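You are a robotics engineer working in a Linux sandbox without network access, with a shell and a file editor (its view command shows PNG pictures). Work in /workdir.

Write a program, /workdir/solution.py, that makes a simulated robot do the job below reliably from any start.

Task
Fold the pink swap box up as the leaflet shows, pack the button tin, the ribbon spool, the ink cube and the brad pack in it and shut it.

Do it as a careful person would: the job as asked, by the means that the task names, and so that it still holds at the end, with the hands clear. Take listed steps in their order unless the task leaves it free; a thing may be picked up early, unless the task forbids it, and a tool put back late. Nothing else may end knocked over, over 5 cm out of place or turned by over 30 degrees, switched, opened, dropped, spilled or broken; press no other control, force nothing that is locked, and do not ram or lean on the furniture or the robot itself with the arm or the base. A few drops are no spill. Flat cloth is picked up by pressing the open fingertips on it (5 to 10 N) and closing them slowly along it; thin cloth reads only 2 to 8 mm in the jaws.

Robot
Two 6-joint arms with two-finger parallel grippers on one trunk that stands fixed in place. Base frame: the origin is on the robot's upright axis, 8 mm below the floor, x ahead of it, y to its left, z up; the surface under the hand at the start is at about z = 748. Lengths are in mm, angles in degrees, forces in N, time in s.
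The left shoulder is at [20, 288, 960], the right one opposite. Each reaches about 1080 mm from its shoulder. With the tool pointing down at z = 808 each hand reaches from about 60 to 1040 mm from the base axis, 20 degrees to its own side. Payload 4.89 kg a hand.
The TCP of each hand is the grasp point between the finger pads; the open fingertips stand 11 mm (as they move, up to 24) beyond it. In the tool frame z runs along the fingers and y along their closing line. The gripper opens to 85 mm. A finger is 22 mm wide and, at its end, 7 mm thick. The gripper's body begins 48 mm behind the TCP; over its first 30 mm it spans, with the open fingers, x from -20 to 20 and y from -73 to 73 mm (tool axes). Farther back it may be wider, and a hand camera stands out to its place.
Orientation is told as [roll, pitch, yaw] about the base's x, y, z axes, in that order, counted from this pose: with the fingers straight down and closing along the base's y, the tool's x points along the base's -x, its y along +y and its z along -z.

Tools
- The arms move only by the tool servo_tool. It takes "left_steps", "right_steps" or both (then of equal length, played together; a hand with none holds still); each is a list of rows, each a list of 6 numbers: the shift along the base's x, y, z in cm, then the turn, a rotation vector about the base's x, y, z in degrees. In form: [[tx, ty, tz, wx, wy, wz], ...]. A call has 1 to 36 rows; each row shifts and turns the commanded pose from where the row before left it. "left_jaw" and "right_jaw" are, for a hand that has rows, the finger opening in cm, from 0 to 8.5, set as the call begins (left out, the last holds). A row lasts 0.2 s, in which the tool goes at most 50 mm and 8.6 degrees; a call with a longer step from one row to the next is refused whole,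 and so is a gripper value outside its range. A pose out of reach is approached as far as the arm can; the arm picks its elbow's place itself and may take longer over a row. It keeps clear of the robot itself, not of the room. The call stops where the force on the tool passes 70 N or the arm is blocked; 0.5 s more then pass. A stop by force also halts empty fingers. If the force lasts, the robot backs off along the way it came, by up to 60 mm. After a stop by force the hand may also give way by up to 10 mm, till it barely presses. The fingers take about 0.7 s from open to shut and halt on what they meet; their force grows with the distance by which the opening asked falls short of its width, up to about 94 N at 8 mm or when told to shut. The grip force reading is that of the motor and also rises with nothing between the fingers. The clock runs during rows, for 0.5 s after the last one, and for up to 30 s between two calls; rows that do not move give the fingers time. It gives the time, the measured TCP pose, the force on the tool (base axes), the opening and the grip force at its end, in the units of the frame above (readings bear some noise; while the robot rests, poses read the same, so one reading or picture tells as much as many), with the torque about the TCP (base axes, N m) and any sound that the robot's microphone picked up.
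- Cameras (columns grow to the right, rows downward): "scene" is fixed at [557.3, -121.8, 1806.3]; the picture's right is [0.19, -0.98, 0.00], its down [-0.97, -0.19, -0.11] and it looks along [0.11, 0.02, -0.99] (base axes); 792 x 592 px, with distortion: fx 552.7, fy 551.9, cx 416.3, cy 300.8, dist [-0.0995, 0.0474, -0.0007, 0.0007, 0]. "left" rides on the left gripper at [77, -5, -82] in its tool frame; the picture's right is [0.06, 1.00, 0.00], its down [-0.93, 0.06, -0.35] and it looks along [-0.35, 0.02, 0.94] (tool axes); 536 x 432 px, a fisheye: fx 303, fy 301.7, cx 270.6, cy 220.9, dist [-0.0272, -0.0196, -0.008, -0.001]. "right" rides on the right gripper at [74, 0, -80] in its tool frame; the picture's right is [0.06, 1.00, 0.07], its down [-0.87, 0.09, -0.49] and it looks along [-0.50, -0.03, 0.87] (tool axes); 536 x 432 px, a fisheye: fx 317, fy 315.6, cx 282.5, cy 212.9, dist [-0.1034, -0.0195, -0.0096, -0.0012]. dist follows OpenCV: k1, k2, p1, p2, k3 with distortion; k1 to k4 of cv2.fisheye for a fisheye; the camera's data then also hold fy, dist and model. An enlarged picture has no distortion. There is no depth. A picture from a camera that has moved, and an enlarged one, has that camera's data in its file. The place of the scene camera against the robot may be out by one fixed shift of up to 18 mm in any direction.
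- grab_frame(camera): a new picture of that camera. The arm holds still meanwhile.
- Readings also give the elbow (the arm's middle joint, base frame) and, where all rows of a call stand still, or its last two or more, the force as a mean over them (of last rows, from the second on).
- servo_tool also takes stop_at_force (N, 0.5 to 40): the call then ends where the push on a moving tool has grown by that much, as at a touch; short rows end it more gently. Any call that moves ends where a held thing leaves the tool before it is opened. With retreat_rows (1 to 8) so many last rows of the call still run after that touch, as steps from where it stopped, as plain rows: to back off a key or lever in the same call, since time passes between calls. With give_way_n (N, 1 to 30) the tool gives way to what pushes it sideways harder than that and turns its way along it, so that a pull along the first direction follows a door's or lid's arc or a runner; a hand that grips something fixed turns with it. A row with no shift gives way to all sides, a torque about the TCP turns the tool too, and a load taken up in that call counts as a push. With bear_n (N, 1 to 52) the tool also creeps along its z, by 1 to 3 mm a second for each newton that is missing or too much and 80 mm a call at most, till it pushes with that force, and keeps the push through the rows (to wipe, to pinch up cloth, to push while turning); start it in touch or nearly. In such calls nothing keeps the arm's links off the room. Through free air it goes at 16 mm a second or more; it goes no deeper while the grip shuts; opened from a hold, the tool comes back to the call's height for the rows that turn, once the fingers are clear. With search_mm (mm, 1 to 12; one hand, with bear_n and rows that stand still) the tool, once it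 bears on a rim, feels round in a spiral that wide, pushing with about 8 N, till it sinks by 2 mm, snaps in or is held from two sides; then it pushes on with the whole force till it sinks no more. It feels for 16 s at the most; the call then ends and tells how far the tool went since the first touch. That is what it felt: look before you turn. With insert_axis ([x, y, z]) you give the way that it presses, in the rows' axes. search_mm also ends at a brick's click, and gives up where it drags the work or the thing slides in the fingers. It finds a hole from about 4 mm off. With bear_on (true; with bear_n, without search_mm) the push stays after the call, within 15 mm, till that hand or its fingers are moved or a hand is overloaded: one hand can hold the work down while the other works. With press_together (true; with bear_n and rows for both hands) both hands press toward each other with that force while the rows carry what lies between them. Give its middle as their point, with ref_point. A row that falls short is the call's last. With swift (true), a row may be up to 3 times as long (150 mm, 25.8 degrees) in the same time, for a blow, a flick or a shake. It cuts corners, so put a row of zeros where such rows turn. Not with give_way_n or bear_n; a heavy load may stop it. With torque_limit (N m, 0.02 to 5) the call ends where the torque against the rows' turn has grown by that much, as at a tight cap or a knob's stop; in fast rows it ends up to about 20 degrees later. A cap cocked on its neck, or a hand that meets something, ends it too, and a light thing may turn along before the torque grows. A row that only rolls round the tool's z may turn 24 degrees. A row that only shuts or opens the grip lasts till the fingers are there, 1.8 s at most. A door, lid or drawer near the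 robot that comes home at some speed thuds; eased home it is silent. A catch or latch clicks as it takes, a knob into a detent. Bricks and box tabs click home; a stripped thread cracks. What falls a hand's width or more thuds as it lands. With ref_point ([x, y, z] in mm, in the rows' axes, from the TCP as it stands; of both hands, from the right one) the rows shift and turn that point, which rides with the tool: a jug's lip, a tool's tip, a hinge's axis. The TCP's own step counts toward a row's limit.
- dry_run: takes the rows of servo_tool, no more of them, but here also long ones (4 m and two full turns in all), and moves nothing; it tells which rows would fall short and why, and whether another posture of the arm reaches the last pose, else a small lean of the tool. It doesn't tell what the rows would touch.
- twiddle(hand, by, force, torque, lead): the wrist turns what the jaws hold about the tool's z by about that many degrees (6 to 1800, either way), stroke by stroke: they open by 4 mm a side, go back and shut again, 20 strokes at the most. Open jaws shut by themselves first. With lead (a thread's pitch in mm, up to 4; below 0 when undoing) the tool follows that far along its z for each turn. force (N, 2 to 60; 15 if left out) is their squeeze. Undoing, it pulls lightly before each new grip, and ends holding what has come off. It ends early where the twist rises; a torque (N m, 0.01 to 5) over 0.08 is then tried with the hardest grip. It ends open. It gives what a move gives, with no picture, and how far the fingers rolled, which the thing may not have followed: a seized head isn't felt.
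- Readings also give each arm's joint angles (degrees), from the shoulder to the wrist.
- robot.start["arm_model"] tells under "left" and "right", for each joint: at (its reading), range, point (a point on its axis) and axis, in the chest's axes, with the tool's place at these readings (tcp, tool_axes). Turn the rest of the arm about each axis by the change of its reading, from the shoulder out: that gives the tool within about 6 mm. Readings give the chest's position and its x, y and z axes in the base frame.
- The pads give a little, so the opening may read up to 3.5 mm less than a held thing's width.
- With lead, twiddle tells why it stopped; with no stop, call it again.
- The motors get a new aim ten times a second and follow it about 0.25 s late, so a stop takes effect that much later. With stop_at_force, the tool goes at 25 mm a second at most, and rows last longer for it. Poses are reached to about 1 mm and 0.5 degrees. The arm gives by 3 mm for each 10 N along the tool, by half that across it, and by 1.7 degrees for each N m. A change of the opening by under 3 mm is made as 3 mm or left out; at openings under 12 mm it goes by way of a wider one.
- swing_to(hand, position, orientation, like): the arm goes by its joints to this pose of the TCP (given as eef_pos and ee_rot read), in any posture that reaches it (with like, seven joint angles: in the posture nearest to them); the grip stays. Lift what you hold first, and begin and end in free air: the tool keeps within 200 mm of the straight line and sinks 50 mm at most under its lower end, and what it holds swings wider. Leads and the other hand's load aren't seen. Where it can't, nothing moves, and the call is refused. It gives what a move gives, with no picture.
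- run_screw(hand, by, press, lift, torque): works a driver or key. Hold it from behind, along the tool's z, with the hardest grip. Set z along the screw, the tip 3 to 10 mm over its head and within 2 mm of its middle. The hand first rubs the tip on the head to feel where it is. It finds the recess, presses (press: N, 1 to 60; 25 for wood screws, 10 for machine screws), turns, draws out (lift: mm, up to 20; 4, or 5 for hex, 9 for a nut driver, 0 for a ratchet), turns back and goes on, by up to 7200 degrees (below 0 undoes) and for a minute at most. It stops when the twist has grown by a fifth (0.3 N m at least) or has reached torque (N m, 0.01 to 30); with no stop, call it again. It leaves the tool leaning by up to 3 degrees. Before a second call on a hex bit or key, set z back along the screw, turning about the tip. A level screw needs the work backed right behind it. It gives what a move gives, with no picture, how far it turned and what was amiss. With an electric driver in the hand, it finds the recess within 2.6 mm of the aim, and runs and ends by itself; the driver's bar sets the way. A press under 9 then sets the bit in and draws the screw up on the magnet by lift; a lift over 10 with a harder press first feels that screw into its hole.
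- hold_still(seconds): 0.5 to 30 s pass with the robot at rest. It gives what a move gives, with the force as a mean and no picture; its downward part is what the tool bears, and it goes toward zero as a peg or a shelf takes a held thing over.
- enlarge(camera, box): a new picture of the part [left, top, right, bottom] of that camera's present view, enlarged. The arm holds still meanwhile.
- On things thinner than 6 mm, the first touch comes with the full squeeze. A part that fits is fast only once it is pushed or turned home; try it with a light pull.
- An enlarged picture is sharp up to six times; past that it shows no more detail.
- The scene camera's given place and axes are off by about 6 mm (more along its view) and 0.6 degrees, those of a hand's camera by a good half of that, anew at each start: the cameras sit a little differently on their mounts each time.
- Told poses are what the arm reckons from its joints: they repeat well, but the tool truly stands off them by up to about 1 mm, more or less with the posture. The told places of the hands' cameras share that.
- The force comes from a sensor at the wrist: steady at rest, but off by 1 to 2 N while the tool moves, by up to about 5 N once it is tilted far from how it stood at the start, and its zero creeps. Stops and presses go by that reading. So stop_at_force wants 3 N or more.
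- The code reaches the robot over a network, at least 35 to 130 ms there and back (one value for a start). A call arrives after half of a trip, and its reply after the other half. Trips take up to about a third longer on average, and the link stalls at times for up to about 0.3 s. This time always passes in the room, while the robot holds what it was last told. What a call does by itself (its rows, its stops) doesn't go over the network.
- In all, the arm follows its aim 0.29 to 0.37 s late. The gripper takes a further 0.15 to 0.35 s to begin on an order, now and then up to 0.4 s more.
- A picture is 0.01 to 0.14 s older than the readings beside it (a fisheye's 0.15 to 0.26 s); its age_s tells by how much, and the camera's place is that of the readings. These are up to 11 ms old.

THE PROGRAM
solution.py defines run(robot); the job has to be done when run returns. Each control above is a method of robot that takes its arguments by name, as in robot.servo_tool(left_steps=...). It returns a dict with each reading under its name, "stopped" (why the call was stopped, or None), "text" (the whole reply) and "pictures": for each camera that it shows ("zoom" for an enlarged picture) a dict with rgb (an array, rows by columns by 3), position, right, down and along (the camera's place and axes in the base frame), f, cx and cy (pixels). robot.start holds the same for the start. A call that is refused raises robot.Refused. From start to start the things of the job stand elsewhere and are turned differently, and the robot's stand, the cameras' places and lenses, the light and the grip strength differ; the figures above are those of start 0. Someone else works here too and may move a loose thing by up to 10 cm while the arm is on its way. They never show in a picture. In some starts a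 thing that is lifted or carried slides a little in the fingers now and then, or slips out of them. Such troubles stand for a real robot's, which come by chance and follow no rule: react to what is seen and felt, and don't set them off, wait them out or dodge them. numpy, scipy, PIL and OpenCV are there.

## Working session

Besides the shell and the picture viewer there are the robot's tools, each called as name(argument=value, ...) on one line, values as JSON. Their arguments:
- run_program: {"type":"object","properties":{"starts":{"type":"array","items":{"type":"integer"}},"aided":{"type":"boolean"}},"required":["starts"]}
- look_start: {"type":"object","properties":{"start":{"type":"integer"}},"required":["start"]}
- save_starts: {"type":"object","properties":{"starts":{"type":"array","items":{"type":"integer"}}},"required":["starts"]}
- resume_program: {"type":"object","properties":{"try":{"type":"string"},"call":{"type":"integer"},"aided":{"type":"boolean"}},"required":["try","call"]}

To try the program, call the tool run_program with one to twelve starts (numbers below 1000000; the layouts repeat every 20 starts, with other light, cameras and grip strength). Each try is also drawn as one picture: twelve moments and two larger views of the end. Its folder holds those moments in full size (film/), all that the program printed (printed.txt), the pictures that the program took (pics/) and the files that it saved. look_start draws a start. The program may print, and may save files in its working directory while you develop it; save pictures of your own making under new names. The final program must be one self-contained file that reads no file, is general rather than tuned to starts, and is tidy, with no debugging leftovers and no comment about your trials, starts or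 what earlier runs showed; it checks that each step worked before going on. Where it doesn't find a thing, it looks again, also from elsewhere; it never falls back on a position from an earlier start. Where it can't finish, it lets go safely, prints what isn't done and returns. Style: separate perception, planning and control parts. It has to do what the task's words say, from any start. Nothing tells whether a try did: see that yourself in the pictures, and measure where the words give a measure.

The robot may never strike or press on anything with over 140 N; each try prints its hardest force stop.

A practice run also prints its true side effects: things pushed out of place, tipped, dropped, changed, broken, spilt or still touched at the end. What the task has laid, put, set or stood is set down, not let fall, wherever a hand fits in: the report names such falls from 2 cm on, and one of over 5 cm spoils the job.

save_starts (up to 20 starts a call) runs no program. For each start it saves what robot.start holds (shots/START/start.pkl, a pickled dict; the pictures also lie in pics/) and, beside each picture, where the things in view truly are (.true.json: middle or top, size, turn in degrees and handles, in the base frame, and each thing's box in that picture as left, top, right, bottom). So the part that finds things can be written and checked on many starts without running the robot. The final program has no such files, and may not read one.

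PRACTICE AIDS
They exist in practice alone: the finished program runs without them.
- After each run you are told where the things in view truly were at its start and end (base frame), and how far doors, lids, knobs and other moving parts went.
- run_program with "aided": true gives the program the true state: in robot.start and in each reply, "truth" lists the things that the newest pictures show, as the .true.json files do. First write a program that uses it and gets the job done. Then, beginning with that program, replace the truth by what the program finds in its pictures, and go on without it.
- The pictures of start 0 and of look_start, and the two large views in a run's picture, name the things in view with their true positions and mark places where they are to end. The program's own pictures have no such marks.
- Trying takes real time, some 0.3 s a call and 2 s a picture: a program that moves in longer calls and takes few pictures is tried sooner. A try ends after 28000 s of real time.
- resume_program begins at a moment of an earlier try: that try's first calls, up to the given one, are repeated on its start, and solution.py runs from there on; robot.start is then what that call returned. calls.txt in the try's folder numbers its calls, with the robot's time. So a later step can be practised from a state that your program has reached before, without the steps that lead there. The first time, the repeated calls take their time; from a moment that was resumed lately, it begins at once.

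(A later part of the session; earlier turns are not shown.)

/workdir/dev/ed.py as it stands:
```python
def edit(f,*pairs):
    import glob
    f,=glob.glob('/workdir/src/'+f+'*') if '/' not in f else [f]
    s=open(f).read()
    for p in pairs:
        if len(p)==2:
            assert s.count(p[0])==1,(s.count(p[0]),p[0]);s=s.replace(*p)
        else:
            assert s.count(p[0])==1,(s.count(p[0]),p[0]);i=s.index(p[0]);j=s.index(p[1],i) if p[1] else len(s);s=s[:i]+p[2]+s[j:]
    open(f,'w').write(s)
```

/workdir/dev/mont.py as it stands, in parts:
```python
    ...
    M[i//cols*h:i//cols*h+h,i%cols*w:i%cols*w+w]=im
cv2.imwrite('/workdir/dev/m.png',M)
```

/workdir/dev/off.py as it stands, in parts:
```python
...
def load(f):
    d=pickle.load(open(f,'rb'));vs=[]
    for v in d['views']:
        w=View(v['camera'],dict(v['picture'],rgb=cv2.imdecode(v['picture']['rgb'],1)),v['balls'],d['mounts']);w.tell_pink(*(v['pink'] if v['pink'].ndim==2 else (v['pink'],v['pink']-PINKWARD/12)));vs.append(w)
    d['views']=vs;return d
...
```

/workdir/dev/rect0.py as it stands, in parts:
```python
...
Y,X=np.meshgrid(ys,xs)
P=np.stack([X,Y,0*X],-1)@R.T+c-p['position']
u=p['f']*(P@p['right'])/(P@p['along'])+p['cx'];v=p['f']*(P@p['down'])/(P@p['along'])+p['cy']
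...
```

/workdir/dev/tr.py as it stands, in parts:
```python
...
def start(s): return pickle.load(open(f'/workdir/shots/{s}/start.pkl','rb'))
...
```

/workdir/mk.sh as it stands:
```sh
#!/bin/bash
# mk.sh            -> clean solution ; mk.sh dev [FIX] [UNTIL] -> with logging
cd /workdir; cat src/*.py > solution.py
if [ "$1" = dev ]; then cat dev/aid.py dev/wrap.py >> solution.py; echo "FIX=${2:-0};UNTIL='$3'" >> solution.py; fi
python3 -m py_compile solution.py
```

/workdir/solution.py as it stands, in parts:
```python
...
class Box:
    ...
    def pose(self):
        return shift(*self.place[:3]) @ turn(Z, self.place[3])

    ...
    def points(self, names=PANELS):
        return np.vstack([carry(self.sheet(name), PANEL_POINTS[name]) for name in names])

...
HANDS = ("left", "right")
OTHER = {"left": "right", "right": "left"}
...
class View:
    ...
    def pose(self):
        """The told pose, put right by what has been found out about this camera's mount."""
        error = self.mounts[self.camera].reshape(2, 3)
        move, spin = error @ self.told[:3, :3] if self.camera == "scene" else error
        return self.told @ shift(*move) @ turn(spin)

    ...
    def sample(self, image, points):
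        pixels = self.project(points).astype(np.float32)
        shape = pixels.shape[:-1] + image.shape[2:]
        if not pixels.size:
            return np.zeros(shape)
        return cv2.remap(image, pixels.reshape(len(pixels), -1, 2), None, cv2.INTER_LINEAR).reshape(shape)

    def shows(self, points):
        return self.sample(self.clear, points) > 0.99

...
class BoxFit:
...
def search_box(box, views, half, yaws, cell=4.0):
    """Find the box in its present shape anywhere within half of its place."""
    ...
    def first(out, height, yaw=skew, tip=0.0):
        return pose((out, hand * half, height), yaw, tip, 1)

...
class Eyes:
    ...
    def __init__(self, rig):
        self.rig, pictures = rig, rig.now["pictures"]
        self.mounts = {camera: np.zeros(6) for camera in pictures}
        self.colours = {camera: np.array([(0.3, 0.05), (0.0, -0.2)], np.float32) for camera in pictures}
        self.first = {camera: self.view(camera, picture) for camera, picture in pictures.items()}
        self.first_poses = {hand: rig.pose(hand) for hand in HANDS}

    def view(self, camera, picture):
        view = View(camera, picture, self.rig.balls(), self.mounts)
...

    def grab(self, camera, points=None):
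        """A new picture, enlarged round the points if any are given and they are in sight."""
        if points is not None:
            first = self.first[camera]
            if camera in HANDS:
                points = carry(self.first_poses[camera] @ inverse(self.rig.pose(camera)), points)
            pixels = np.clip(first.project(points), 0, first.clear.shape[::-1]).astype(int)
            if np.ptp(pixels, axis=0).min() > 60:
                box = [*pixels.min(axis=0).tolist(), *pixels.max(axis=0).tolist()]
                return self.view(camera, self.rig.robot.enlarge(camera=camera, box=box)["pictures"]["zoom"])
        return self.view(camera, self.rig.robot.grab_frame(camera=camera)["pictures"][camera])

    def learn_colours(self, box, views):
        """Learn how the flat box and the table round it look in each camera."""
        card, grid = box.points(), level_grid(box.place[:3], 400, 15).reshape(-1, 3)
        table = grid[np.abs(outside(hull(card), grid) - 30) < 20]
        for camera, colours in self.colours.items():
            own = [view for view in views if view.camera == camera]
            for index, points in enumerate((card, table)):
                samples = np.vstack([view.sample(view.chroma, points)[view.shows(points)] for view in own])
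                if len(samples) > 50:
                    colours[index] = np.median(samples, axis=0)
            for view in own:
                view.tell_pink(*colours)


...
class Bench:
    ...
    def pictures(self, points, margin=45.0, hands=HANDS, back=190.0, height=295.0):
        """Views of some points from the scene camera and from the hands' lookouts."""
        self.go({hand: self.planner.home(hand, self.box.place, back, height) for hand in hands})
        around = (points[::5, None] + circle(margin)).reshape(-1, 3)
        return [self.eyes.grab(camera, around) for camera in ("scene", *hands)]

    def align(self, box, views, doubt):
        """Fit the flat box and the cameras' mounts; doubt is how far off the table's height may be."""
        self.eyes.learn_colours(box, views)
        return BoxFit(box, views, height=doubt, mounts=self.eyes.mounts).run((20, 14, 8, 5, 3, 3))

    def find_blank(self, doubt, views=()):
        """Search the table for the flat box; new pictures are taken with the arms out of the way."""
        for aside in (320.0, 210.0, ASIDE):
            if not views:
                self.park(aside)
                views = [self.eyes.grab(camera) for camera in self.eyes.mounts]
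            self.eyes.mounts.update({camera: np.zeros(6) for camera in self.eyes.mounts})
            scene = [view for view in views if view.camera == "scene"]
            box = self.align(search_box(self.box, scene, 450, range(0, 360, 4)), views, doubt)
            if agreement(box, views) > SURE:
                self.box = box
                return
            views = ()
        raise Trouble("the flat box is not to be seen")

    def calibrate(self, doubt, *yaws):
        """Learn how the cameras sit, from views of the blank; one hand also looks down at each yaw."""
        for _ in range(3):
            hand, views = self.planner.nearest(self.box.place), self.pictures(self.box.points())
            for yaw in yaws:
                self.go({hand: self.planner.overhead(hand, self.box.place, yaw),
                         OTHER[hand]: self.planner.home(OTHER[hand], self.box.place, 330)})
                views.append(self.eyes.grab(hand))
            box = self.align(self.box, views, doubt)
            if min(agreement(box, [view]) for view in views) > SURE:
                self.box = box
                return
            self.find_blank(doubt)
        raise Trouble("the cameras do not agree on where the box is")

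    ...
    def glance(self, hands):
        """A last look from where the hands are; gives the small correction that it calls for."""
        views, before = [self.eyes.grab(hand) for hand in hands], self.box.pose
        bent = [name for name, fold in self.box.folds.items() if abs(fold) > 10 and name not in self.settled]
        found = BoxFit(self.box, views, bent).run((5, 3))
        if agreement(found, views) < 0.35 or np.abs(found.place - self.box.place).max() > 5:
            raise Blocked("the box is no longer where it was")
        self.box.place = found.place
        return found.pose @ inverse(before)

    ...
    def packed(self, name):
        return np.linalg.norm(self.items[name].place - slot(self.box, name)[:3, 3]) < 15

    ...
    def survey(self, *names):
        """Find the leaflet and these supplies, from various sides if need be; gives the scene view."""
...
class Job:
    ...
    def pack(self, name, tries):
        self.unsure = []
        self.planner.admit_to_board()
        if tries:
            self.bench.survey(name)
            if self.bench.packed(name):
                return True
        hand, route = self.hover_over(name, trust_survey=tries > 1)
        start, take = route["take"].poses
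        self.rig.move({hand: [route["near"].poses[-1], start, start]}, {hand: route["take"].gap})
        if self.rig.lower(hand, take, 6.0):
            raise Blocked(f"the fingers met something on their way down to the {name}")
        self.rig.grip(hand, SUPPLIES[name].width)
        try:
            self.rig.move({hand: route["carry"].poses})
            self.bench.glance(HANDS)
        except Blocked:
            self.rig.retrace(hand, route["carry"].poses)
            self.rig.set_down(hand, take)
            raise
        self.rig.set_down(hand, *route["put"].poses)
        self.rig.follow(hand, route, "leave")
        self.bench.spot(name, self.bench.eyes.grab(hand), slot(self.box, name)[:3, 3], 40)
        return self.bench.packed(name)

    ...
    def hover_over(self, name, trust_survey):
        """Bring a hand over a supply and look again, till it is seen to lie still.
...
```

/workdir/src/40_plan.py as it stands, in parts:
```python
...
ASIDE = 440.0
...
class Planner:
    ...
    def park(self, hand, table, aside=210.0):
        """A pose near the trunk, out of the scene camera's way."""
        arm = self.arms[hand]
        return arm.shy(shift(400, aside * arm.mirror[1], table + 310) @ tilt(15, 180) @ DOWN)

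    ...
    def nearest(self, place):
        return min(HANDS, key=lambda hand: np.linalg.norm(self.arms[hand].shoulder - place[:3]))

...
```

```bash
cd /workdir && ./mk.sh && P=runs/135_start528/pics; python3 - <<'E'
import cv2,numpy as np,glob,json,os
P='runs/135_start528/pics/'
fs=['000_right','004_zoom','008_right','013_zoom','023_zoom','026_right','028_right','032_right','037_zoom','040_right','046_right','000_left']
w,h=400,300
M=np.zeros((3*h,4*w,3),'uint8')
for i,f in enumerate(fs):
    im=cv2.imread(P+f+'.png'); print(f, im.shape, 'mean',im.mean().round(), 'sat',(im.min(axis=2)>245).mean().round(2), json.load(open(P+f+'.json'))['position'])
    im=cv2.resize(im,(w,h),interpolation=cv2.INTER_AREA); cv2.putText(im,f,(4,16),0,0.55,(0,0,255),2)
    M[i//4*h:i//4*h+h,i%4*w:i%4*w+w]=im
cv2.imwrite('dev/m.png',M)
E
ls runs/136_start528; ls -d runs/*/pics | wc -l; ls shots | wc -l; ls shots/0
```

```text
000_right (432, 536, 3) mean 202.0 sat 0.45 [340.2, -521.8, 1144.0]
004_zoom (536, 536, 3) mean 225.0 sat 0.39 [364.3, -300.5, 1099.1]
008_right (432, 536, 3) mean 209.0 sat 0.58 [301.8, -319.5, 1113.4]
013_zoom (536, 536, 3) mean 219.0 sat 0.3 [363.8, -300.0, 1098.4]
023_zoom (536, 536, 3) mean 222.0 sat 0.34 [366.0, -300.4, 1102.5]
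026_right (432, 536, 3) mean 206.0 sat 0.49 [545.4, -48.0, 1060.2]
028_right (432, 536, 3) mean 199.0 sat 0.54 [623.3, -185.7, 1059.5]
032_right (432, 536, 3) mean 211.0 sat 0.6 [302.2, -319.6, 1116.2]
037_zoom (536, 536, 3) mean 223.0 sat 0.37 [363.7, -299.7, 1102.6]
040_right (432, 536, 3) mean 215.0 sat 0.67 [541.2, -47.0, 1058.8]
046_right (432, 536, 3) mean 210.0 sat 0.58 [302.4, -319.9, 1117.2]
000_left (432, 536, 3) mean 112.0 sat 0.0 [473.5, -75.0, 1146.7]
calib.pkl
calls.txt
film
film.png
pics
printed.txt
solution.py
13
114
pics
start.pkl
```

View /workdir/dev/m.png

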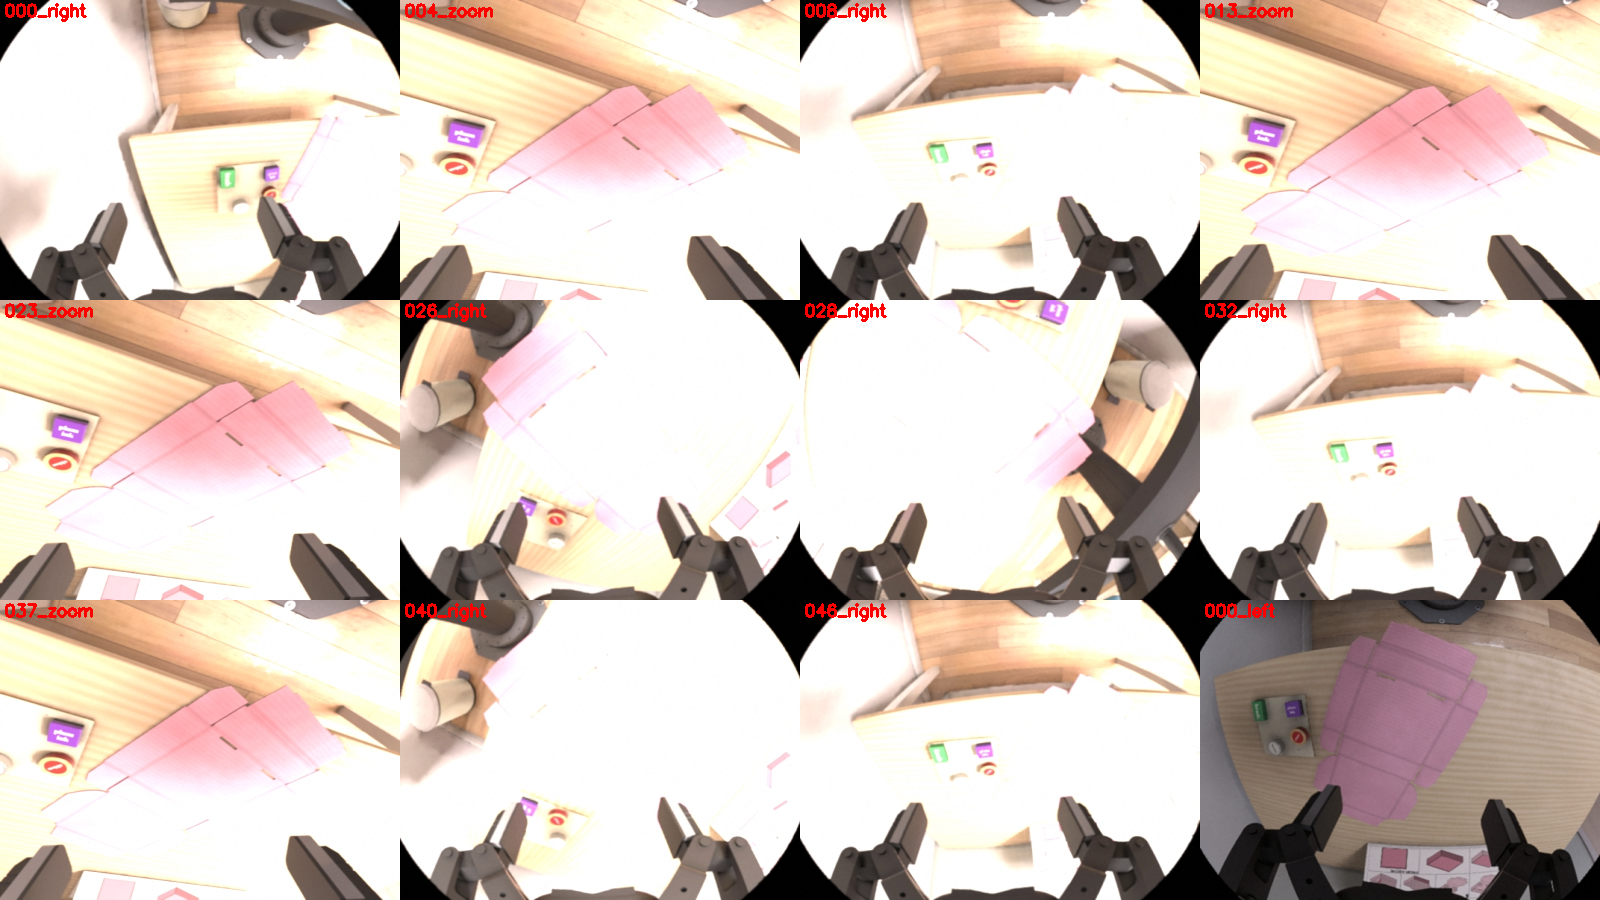

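```bash
cd /workdir && cat > dev/sat.py <<'E'
import pickle,glob,numpy as np,sys
R=[]
for f in glob.glob('shots/*/start.pkl'):
    s=pickle.load(open(f,'rb'))
    for c,p in s['pictures'].items():
        im=p['rgb']; h,w=im.shape[:2]; m=im[h//6:-h//3,w//5:-w//5]
        R.append(((m.max(axis=2)>250).mean(),(m.min(axis=2)>245).mean(),m.mean(),f.split('/')[1],c))
R.sort(reverse=True)
print(len(R)//3,'starts')
for r in R[:14]: print('%.2f %.2f %.0f %s %s'%r)
R.sort(key=lambda r:r[2])
print('darkest',[('%.0f'%r[2],r[3],r[4]) for r in R[:8]])
E
python3 dev/sat.py; cat src/22_seethings.py | sed -n 1,84p
```

```text
114 starts
0.51 0.00 202 235 left
0.43 0.00 191 202 left
0.41 0.00 183 17 left
0.33 0.00 185 200 left
0.30 0.00 187 203 left
0.20 0.00 178 246 left
0.16 0.00 152 246 scene
0.15 0.00 175 232 scene
0.15 0.00 154 21 scene
0.14 0.00 167 2018 left
0.13 0.00 169 214 left
0.11 0.01 156 201 scene
0.11 0.00 180 245 left
0.10 0.00 189 222 left
darkest [('80', '228', 'scene'), ('80', '257', 'left'), ('86', '213', 'right'), ('86', '37', 'right'), ('86', '217', 'right'), ('87', '208', 'right'), ('89', '58', 'right'), ('89', '16', 'right')]
# ======================================================================================
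# Perception: the supplies, their board and the leaflet
# ======================================================================================
# A tint is a chroma less that of the card in the same camera, which cancels the colour cast.
# Glossy tops look paler where they mirror the light, so some kinds have two tints.

Kind = namedtuple("Kind", "tints cover round width length")
Item = namedtuple("Item", "name place yaw")
ITEM_HEIGHT, BOARD = 19.5, 6.0
STAND_FRONT = 180.0
SUPPLIES = {
    "button tin": Kind([(-0.27, -0.14)], 0.65, True, 46.0, 46.0),
    "ribbon spool": Kind([(0.50, -0.25), (0.36, 0.02)], 0.25, True, 42.0, 42.0),
    "ink cube": Kind([(0.14, 0.62), (-0.08, 0.32)], 0.5, False, 34.5, 34.5),
    "brad pack": Kind([(-0.80, -0.45), (-0.62, -0.32)], 0.5, False, 34.0, 52.0),
}
OTHER_TINTS = (0.0, 0.0), (-0.14, -0.27), (-0.15, -0.45), (0.05, -0.35)


def colour_drift(view, centre):
    """How far a picture's cast is off the learnt one, as told by the table; its gloss adds blueness too."""
    around, drift = level_grid(centre, 220, 6.0).reshape(-1, 3), np.zeros(2)
    offsets = view.sample(view.chroma, around)[view.shows(around)] - view.wood
    for spread in np.linspace(0.14, 0.05, 8):
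        weights = np.exp(-0.5 * ((offsets - drift) ** 2).sum(axis=1) / spread ** 2)
        drift = weights @ offsets / (weights.sum() + 20)
    return drift * (0.85, 0.5)


def colour_masks(tints):
    """For each supply, where its tint is the nearest of all known ones."""
    def distance(known):
        return ((tints[..., None, :] - np.array(known, np.float32)) ** 2).sum(axis=-1).min(axis=-1)

    groups = [kind.tints for kind in SUPPLIES.values()] + [OTHER_TINTS]
    nearest = np.argmin([distance(known) for known in groups], axis=0)
    return {name: nearest == index for index, name in enumerate(SUPPLIES)}


def roundness(rgb, diameter, cell):
    """How well edges on all sides of each cell make up a circle of about this size."""
    dx, dy = np.gradient(blur(np.log(rgb + 6), 1.0 / cell), cell, axis=(0, 1))
    power = (dx * dx + dy * dy).sum(axis=-1) + 0.04 ** 2
    straight, skew = (dx * dx - dy * dy).sum(axis=-1) / power, (2 * dx * dy).sum(axis=-1) / power
    x, y, _ = np.moveaxis(level_grid(np.zeros(3), 30, cell), -1, 0)
    bearing, best = atan2(y, x), 0.0
    for radius in diameter * np.array([0.37, 0.41, 0.45, 0.49, 0.53]):
        arcs = [np.exp(-0.5 * ((np.hypot(x, y) - radius) / 1.1) ** 2) * (cos(bearing - middle) > 0.8)
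                for middle in range(0, 360, 45)]
        parts = np.array([correlate(straight, arc * cos(2 * bearing) / arc.sum())
                          + correlate(skew, arc * sin(2 * bearing) / arc.sum()) for arc in arcs])
        best = np.maximum(best, parts.mean(axis=0) - parts.std(axis=0))
    return best


def find_item(view, name, centre, half):
    """Look for a supply whose foot is about level with the centre; None if it isn't seen."""
    kind, cell = SUPPLIES[name], 1.0 if half < 200 else 1.5
    rise = ITEM_HEIGHT * Z * (1.0 if kind.round else 0.5)
    grid = level_grid(centre + rise, half + 30, cell)
    tints = blur(view.sample(view.chroma, grid), 1.0) - view.pink - colour_drift(view, centre)
    coloured = colour_masks(tints)[name]
    seen = view.shows(grid) & (grid[..., 0] > STAND_FRONT)
    seen = ndimage.minimum_filter(seen, int(kind.length / cell), mode="constant")
    share = ndimage.uniform_filter(coloured.astype(np.float32), int(0.75 * kind.width / cell)) * seen
    if kind.round:
        score = roundness(view.sample(view.rgb, grid), kind.width, cell) * (share > kind.cover)
        return Item(name, grid[peak(score)] - rise, 0.0) if score.max() > 0.3 else None
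    if share.max() < kind.cover:
        return None
    patch = ndimage.binary_opening(coloured, iterations=2)
    patch &= np.linalg.norm(grid - grid[peak(share)], axis=-1) < 0.9 * kind.length
    middle, (length, width), yaw = cv2.minAreaRect(grid[patch][:, :2].astype(np.float32))
    return Item(name, np.array([*middle, centre[2]]), yaw + 90 * (width > length))


def item_points(item):
    """Points round a supply's top edge."""
    kind = SUPPLIES[item.name]
    square = along_outline([(1, 1, 0), (-1, 1, 0), (-1, -1, 0), (1, -1, 0)], 0.3)
    rim = (circle(1.0) if kind.round else square) * (kind.length / 2, kind.width / 2, 0)
    return carry(shift(*item.place) @ turn(Z, item.yaw), rim + ITEM_HEIGHT * Z)
```

save_starts(starts=[528,600,601,602,603,604,605,606,607,608,609,610,611,612,613,614,628,648,668,688])

```text
shots/528: start.pkl, pics/000_scene.true.json, pics/000_right.true.json, pics/000_left.true.json
shots/600: start.pkl, pics/000_scene.true.json, pics/000_right.true.json, pics/000_left.true.json
shots/601: start.pkl, pics/000_scene.true.json, pics/000_right.true.json, pics/000_left.true.json
shots/602: start.pkl, pics/000_scene.true.json, pics/000_right.true.json, pics/000_left.true.json
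shots/603: start.pkl, pics/000_scene.true.json, pics/000_right.true.json, pics/000_left.true.json
shots/604: start.pkl, pics/000_scene.true.json, pics/000_right.true.json, pics/000_left.true.json
shots/605: start.pkl, pics/000_scene.true.json, pics/000_right.true.json, pics/000_left.true.json
shots/606: start.pkl, pics/000_scene.true.json, pics/000_right.true.json, pics/000_left.true.json
shots/607: start.pkl, pics/000_scene.true.json, pics/000_right.true.json, pics/000_left.true.json
shots/608: start.pkl, pics/000_scene.true.json, pics/000_right.true.json, pics/000_left.true.json
shots/609: start.pkl, pics/000_scene.true.json, pics/000_right.true.json, pics/000_left.true.json
shots/610: start.pkl, pics/000_scene.true.json, pics/000_right.true.json, pics/000_left.true.json
shots/611: start.pkl, pics/000_scene.true.json, pics/000_right.true.json, pics/000_left.true.json
shots/612: start.pkl, pics/000_scene.true.json, pics/000_right.true.json, pics/000_left.true.json
shots/613: start.pkl, pics/000_scene.true.json, pics/000_right.true.json, pics/000_left.true.json
shots/614: start.pkl, pics/000_scene.true.json, pics/000_right.true.json, pics/000_left.true.json
shots/628: start.pkl, pics/000_scene.true.json, pics/000_right.true.json, pics/000_left.true.json
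shots/648: start.pkl, pics/000_scene.true.json, pics/000_right.true.json, pics/000_left.true.json
shots/668: start.pkl, pics/000_scene.true.json, pics/000_right.true.json, pics/000_left.true.json
shots/688: start.pkl, pics/000_scene.true.json, pics/000_right.true.json, pics/000_left.true.json
```

```bash
cd /workdir && python3 dev/sat.py; python3 - <<'E'
import pickle,cv2,numpy as np,glob
w,h=400,300
S=['528','8','28','208','228','248','608','628','648','668','688','235']
M=np.zeros((3*h,4*w,3),'uint8')
for i,n in enumerate(S):
    s=pickle.load(open(f'shots/{n}/start.pkl','rb'))
    im=s['pictures']['right' if n!='235' else 'left']['rgb'][...,::-1]
    print(n, s['right_eef_pos'], s['right_ee_rot'], im.mean().round())
    im=cv2.resize(np.ascontiguousarray(im),(w,h),interpolation=cv2.INTER_AREA); cv2.putText(im,n,(4,16),0,0.55,(0,0,255),2)
    M[i//4*h:i//4*h+h,i%4*w:i%4*w+w]=im
cv2.imwrite('dev/m.png',M)
# how the brightness of the hand cameras varies within the last runs
for d in sorted(glob.glob('runs/135_*')):
    out=[]
    for c in ('left','right','scene','zoom'):
        v=[]
        for f in sorted(glob.glob(d+f'/pics/*_{c}.png')):
            im=cv2.imread(f); hh,ww=im.shape[:2]; m=im[hh//6:-hh//3,ww//5:-ww//5]; v.append((m.mean(),(m.max(axis=2)>250).mean(),(m.min(axis=2)>245).mean()))
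        v=np.array(v); out.append('%s %.0f-%.0f clip %.2f white %.2f'%(c,v[:,0].min(),v[:,0].max(),v[:,1].max(),v[:,2].max()))
    print(d[-3:],' | '.join(out))
E
```

```text
134 starts
0.80 0.36 230 528 right
0.51 0.00 202 235 left
0.43 0.00 191 202 left
0.41 0.00 183 17 left
0.33 0.00 185 200 left
0.30 0.00 187 203 left
0.20 0.00 178 246 left
0.16 0.00 152 246 scene
0.15 0.00 175 232 scene
0.15 0.00 154 21 scene
0.14 0.00 167 2018 left
0.13 0.00 169 214 left
0.11 0.01 156 201 scene
0.11 0.00 180 245 left
darkest [('80', '228', 'scene'), ('80', '257', 'left'), ('86', '213', 'right'), ('86', '37', 'right'), ('86', '217', 'right'), ('87', '208', 'right'), ('89', '58', 'right'), ('89', '16', 'right')]
528 [419.8, -522.4, 1063.3] [0.0, 0.0, 0.0] 202.0
8 [430.9, -467.8, 1016.1] [-0.1, 0.0, 0.1] 111.0
28 [389.3, -467.2, 1044.4] [0.0, -0.1, -0.1] 94.0
208 [456.3, -422.3, 1050.8] [0.0, 0.0, 0.0] 78.0
228 [449.4, -597.3, 1028.5] [-0.1, 0.0, 0.0] 109.0
248 [502.7, -547.2, 1009.2] [0.2, 0.0, 0.0] 118.0
608 [366.9, -487.8, 1034.1] [0.0, 0.0, 0.0] 117.0
628 [557.6, -581.9, 1081.4] [0.0, 0.0, 0.0] 95.0
648 [538.4, -508.4, 1006.6] [0.0, 0.0, 0.0] 120.0
668 [477.7, -524.4, 1080.3] [-0.1, 0.0, 0.0] 110.0
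688 [472.7, -615.4, 999.2] [0.0, 0.0, 0.0] 102.0
235 [425.6, -365.1, 998.3] [0.1, -0.1, 0.0] 175.0
520 left 94-158 clip 0.00 white 0.00 | right 77-122 clip 0.00 white 0.00 | scene 119-124 clip 0.00 white 0.00 | zoom 55-120 clip 0.00 white 0.00
521 left 85-161 clip 0.00 white 0.00 | right 87-178 clip 0.01 white 0.01 | scene 132-141 clip 0.00 white 0.00 | zoom 73-140 clip 0.00 white 0.00
522 left 133-194 clip 0.16 white 0.00 | right 99-185 clip 0.11 white 0.01 | scene 148-153 clip 0.00 white 0.00 | zoom 63-160 clip 0.00 white 0.00
523 left 87-149 clip 0.00 white 0.00 | right 80-139 clip 0.02 white 0.01 | scene 124-129 clip 0.00 white 0.00 | zoom 59-125 clip 0.00 white 0.00
524 left 95-158 clip 0.00 white 0.00 | right 82-160 clip 0.01 white 0.01 | scene 119-125 clip 0.00 white 0.00 | zoom 65-149 clip 0.00 white 0.00
525 left 121-198 clip 0.63 white 0.00 | right 116-193 clip 0.54 white 0.04 | scene 147-160 clip 0.00 white 0.00 | zoom 83-164 clip 0.04 white 0.00
526 left 103-186 clip 0.17 white 0.00 | right 86-156 clip 0.01 white 0.00 | scene 140-147 clip 0.00 white 0.00 | zoom 91-149 clip 0.00 white 0.00
527 left 86-154 clip 0.00 white 0.00 | right 76-133 clip 0.00 white 0.00 | scene 121-128 clip 0.00 white 0.00 | zoom 61-132 clip 0.00 white 0.00
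528 left 132-149 clip 0.00 white 0.00 | right 230-252 clip 0.97 white 0.95 | scene 122-130 clip 0.00 white 0.00 | zoom 97-222 clip 0.89 white 0.15
529 left 78-140 clip 0.00 white 0.00 | right 77-136 clip 0.00 white 0.00 | scene 116-121 clip 0.00 white 0.00 | zoom 58-122 clip 0.00 white 0.00
```

View /workdir/dev/m.png

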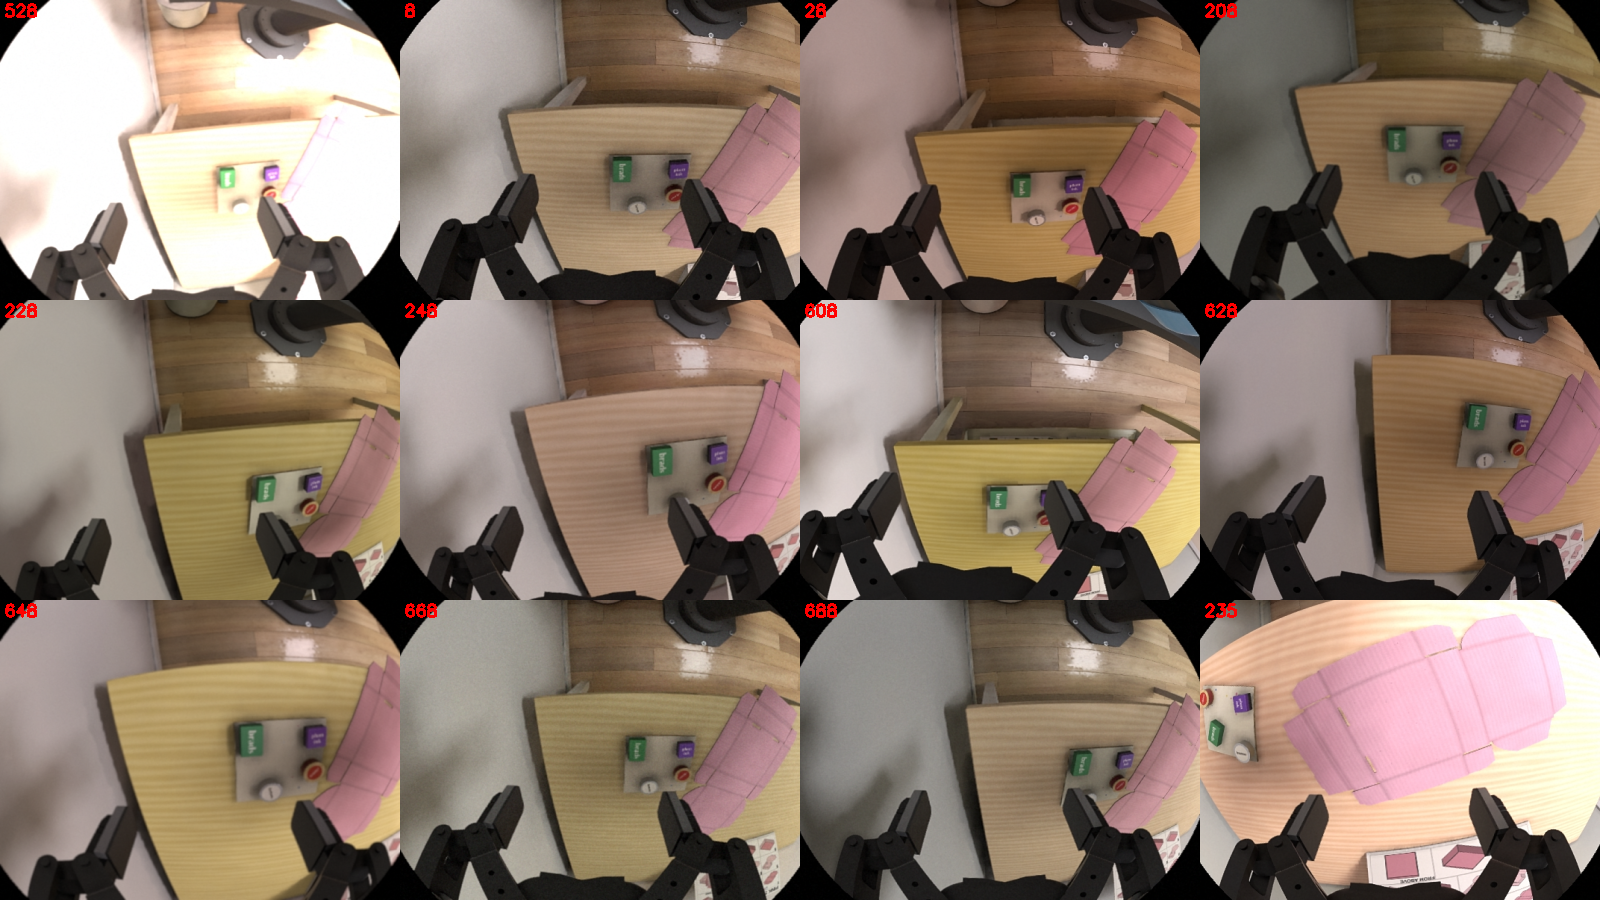

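```bash
cd /workdir && sed -n 112,138p src/40_plan.py && python3 - <<'E'
exec(open('dev/ed.py').read())
edit('55',
('''        self.first_poses = {hand: rig.pose(hand) for hand in HANDS}
''','''        self.first_poses = {hand: rig.pose(hand) for hand in HANDS}
        self.dazzled = set()
'''),
('''    def grab(self, camera, points=None):
        """A new picture, enlarged round the points if any are given and they are in sight."""
''','''    def stand_in(self, camera):
        return "scene" if camera in self.dazzled else camera

    def sift(self, box, views):
        """Do without a hand's camera in whose pictures the card is burnt out to white."""
        for view in views:
            card = view.sample(view.rgb, box.points())[view.shows(box.points())]
            if view.camera in HANDS and len(card) > 50 and (card.min(axis=1) > 240).mean() > 0.15:
                self.dazzled.add(view.camera)
        return [view for view in views if view.camera not in self.dazzled]

    def grab_all(self, cameras, points=None):
        return [self.grab(camera, points) for camera in dict.fromkeys(map(self.stand_in, cameras))]

    def grab(self, camera, points=None):
        """A new picture, enlarged round the points if any are given and they are in sight."""
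        camera = self.stand_in(camera)
'''),
('''        for camera, colours in self.colours.items():
            own = [view for view in views if view.camera == camera]
''','''        for camera in {view.camera for view in views}:
            own, colours = [view for view in views if view.camera == camera], self.colours[camera]
'''))
edit('60',
('''        return [self.eyes.grab(camera, around) for camera in ("scene", *hands)]
''','''        return self.eyes.grab_all(("scene", *hands), around)
'''),
('''        for aside in (320.0, 210.0, ASIDE):
            if not views:
                self.park(aside)
                views = [self.eyes.grab(camera) for camera in self.eyes.mounts]
            self.eyes.mounts.update({camera: np.zeros(6) for camera in self.eyes.mounts})
            scene = [view for view in views if view.camera == "scene"]
            box = self.align(search_box(self.box, scene, 450, range(0, 360, 4)), views, doubt)
''','''        for aside in (320.0, 210.0, ASIDE):
            self.eyes.mounts.update({camera: np.zeros(6) for camera in self.eyes.mounts})
            self.eyes.dazzled.clear()
            if not views:
                self.park(aside)
                views = self.eyes.grab_all(self.eyes.mounts)
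            scene = [view for view in views if view.camera == "scene"]
            rough = search_box(self.box, scene, 450, range(0, 360, 4))
            views = self.eyes.sift(rough, views)
            box = self.align(rough, views, doubt)
'''),
('''            hand, views = self.planner.nearest(self.box.place), self.pictures(self.box.points())
            for yaw in yaws:
''','''            hand, views = self.planner.nearest(self.box.place), self.pictures(self.box.points())
            hand = OTHER[hand] if hand in self.eyes.dazzled else hand
            for yaw in yaws:
'''),
('''                views.append(self.eyes.grab(hand))
            box = self.align(self.box, views, doubt)
''','''                views.append(self.eyes.grab(hand))
            views = self.eyes.sift(self.box, views)
            if hand in self.eyes.dazzled:
                continue
            box = self.align(self.box, views, doubt)
'''),
('''        views, before = [self.eyes.grab(hand) for hand in hands], self.box.pose
''','''        views, before = self.eyes.grab_all(hands), self.box.pose
'''),
('''        if tries:
            self.bench.survey(name)
            if self.bench.packed(name):
                return True
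        hand, route = self.hover_over(name, trust_survey=tries > 1)
''','''        dazzled = bool(self.bench.eyes.dazzled)
        if tries or dazzled:
            self.bench.survey(name)
            if self.bench.packed(name):
                return True
        hand, route = self.hover_over(name, trust_survey=tries > 1 or dazzled)
'''))
E
./mk.sh && diff dev/solution_131.py solution.py | grep -c '^[<>]'; awk 'length>110' solution.py | wc -l; cat dev/lean.py >> solution.py
```

```text
        self.obstacles = cKDTree(self.leaflet)

    def park(self, hand, table, aside=210.0):
        """A pose near the trunk, out of the scene camera's way."""
        arm = self.arms[hand]
        return arm.shy(shift(400, aside * arm.mirror[1], table + 310) @ tilt(15, 180) @ DOWN)

    def home(self, hand, place, back=190.0, height=295.0):
        """A pose above everything on the table from which the hand's camera looks at a place."""
        arm = self.arms[hand]
        way = arm.shoulder[:2] - place[:2]
        stand = shift(max(back, np.linalg.norm(way) - 780), -50 * arm.mirror[1], height)
        poses = (shift(*place[:3]) @ turn(Z, atan2(way[1], way[0]) - aside * arm.mirror[1]) @ stand
                 for aside in range(0, 181, 5))
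        pose = next(pose for pose in poses if np.linalg.norm(pose[:2, 3] - arm.shoulder[:2]) > 330)
        if abs(pose[1, 3]) > 470 and back > 200:
            return self.home(hand, place, back - 20, height)
        return arm.shy(pose @ tilt(15) @ turn(Z, 180) @ DOWN)

    def nearest(self, place):
        return min(HANDS, key=lambda hand: np.linalg.norm(self.arms[hand].shoulder - place[:3]))

    def overhead(self, hand, place, yaw, height=230.0):
        """An upright pose over a place; at yaw 0 the camera is on the shoulder's side."""
        way = place[:2] - self.arms[hand].shoulder[:2]
        return shift(*place[:3]) @ shift(z=height) @ turn(Z, atan2(way[1], way[0]) + yaw) @ DOWN

42
0
```

run_program(starts=[528])

```text
start 528: the program ran to its end; ended at 874 s after 472 calls; force stops 0; side effects: none; picture: runs/138_start528/film.png
truly, at the start (base frame, mm): pink swap box middle [593.0, -113.0, 751.0], turned -109.0 degrees; button tin middle [682.0, -403.0, 765.0], turned 18.0 degrees; pink swap box inside top [595.0, -114.0, 752.0], turned -109.0 degrees; ribbon spool middle [644.0, -327.0, 765.0], turned -37.0 degrees; ink cube middle [577.0, -334.0, 765.0], turned 96.0 degrees; brad pack middle [583.0, -442.0, 763.0], turned 3.0 degrees; pink swap box front wall middle [492.0, -79.0, 751.0], turned to -0.0 degrees (shut 90.0, open 0.0); pink swap box wall top middle [465.0, -69.0, 751.0], turned to -0.0 degrees (shut 90.0, open 0.0); pink swap box left side middle [631.0, -3.0, 751.0], turned to 0.0 degrees (shut 90.0, open 0.0); pink swap box left front ear middle [529.0, 32.0, 751.0], turned to -0.0 degrees (shut 90.0, open 0.0); pink swap box inner wall middle [439.0, -60.0, 751.0], turned to -0.0 degrees (shut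 90.0, open 0.0); pink swap box right side middle [555.0, -224.0, 751.0], turned to 0.0 degrees (shut 90.0, open 0.0); pink swap box right front ear middle [453.0, -188.0, 751.0], turned to -0.0 degrees (shut 90.0, open 0.0); pink swap box back wall middle [694.0, -148.0, 751.0], turned to -0.0 degrees (shut 90.0, open 0.0); pink swap box left back ear middle [731.0, -38.0, 751.0], turned to 0.0 degrees (shut 90.0, open 0.0); pink swap box right back ear middle [655.0, -258.0, 751.0], turned to 0.0 degrees (shut 90.0, open 0.0)
truly, at the end (base frame, mm): pink swap box middle [581.0, -96.0, 751.0], turned -49.0 degrees; button tin middle [539.0, -90.0, 762.0], turned 30.0 degrees; pink swap box inside top [582.0, -95.0, 752.0], turned -49.0 degrees; ribbon spool middle [587.0, -47.0, 762.0], turned -22.0 degrees; ink cube middle [582.0, -139.0, 762.0], turned 131.0 degrees; brad pack middle [631.0, -98.0, 761.0], turned 41.0 degrees; pink swap box wall top middle [522.0, -148.0, 801.0], turned to 92.1 degrees (shut 90.0, open 0.0); pink swap box left lid wing middle [529.0, -29.0, 778.0], turned to 95.4 degrees (shut 90.0, open 0.0); pink swap box left side middle [522.0, -27.0, 776.0], turned to 90.6 degrees (shut 90.0, open 0.0); pink swap box front wall middle [519.0, -150.0, 776.0], turned to 89.4 degrees (shut 90.0, open 0.0); pink swap box inner wall middle [524.0, -145.0, 776.0], turned to 87.0 degrees (shut 90.0, open 0.0); pink swap box lid flap middle [528.0, -142.0, 774.0], turned to 85.1 degrees (shut 90.0, open 0.0); pink swap box left back ear middle [599.0, 3.0, 775.0], turned to 89.5 degrees (shut 90.0, open 0.0); pink swap box left front ear middle [481.0, -101.0, 775.0], turned to 89.6 degrees (shut 90.0, open 0.0); pink swap box lid middle [586.0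, -92.0, 798.0], turned to 94.6 degrees (shut 90.0, open 0.0); pink swap box back wall middle [644.0, -43.0, 776.0], turned to 87.6 degrees (shut 90.0, open 0.0)
truly, parts that move: pink swap box front wall turns from 90 (shut) to 0 (open) degrees: -0 at the start, -0 to 90.5 on the way, 89.4 at the end; pink swap box wall top turns from 90 (shut) to 0 (open) degrees: -0 at the start, -0 to 98.2 on the way, 92.1 at the end; pink swap box left side turns from 90 (shut) to 0 (open) degrees: 0 at the start, 0 to 159.4 on the way, 90.6 at the end; pink swap box left front ear turns from 90 (shut) to 0 (open) degrees: -0 at the start, -73.9 to 149.2 on the way, 89.6 at the end; pink swap box inner wall turns from 90 (shut) to 0 (open) degrees: -0 at the start, -0 to 111.4 on the way, 87 at the end; pink swap box right side turns from 90 (shut) to 0 (open) degrees: 0 at the start, 0 to 159.7 on the way, 91.4 at the end; pink swap box right front ear turns from 90 (shut) to 0 (open) degrees: -0 at the start, -74.8 to 150.2 on the way, 89.6 at the end; pink swap box back wall turns from 90 (shut) to 0 (open) degrees: -0 at the start, -0.9 to 90.5 on the way, 87.6 at the end
 wall -86.0 719 used 719 start 75
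 again pack button tin
 again pack ink cube
The box is folded, packed and shut.
```

```bash
cd /workdir && ./mk.sh && cp solution.py dev/solution_139.py && rm -rf dev/src_139 && cp -r src dev/src_139 && python3 - <<'E'
import pickle,glob,numpy as np,types
from multiprocessing import Pool
import solution as S
def one(f):
    s=pickle.load(open(f,'rb'))
    job=S.Job(types.SimpleNamespace(start=s)); eyes=job.bench.eyes; views=list(eyes.first.values())
    box=S.search_box(job.bench.box,[eyes.first['scene']],450,range(0,360,4))
    eyes.sift(box,views)
    w=0
    for v in views:
        card=v.sample(v.rgb,box.points())[v.shows(box.points())]
        if v.camera!='scene' and len(card)>50: w=max(w,(card.min(axis=1)>240).mean())
    return round(float(w),3),f.split('/')[1],sorted(eyes.dazzled)
with Pool(4) as p: R=p.map(one,glob.glob('shots/*/start.pkl'))
print(len(R),sorted(R,reverse=True)[:6])
E
```

```text
134 [(0.918, '528', ['right']), (0.001, '235', []), (0.0, '97', []), (0.0, '9', []), (0.0, '8', []), (0.0, '78', [])]
```

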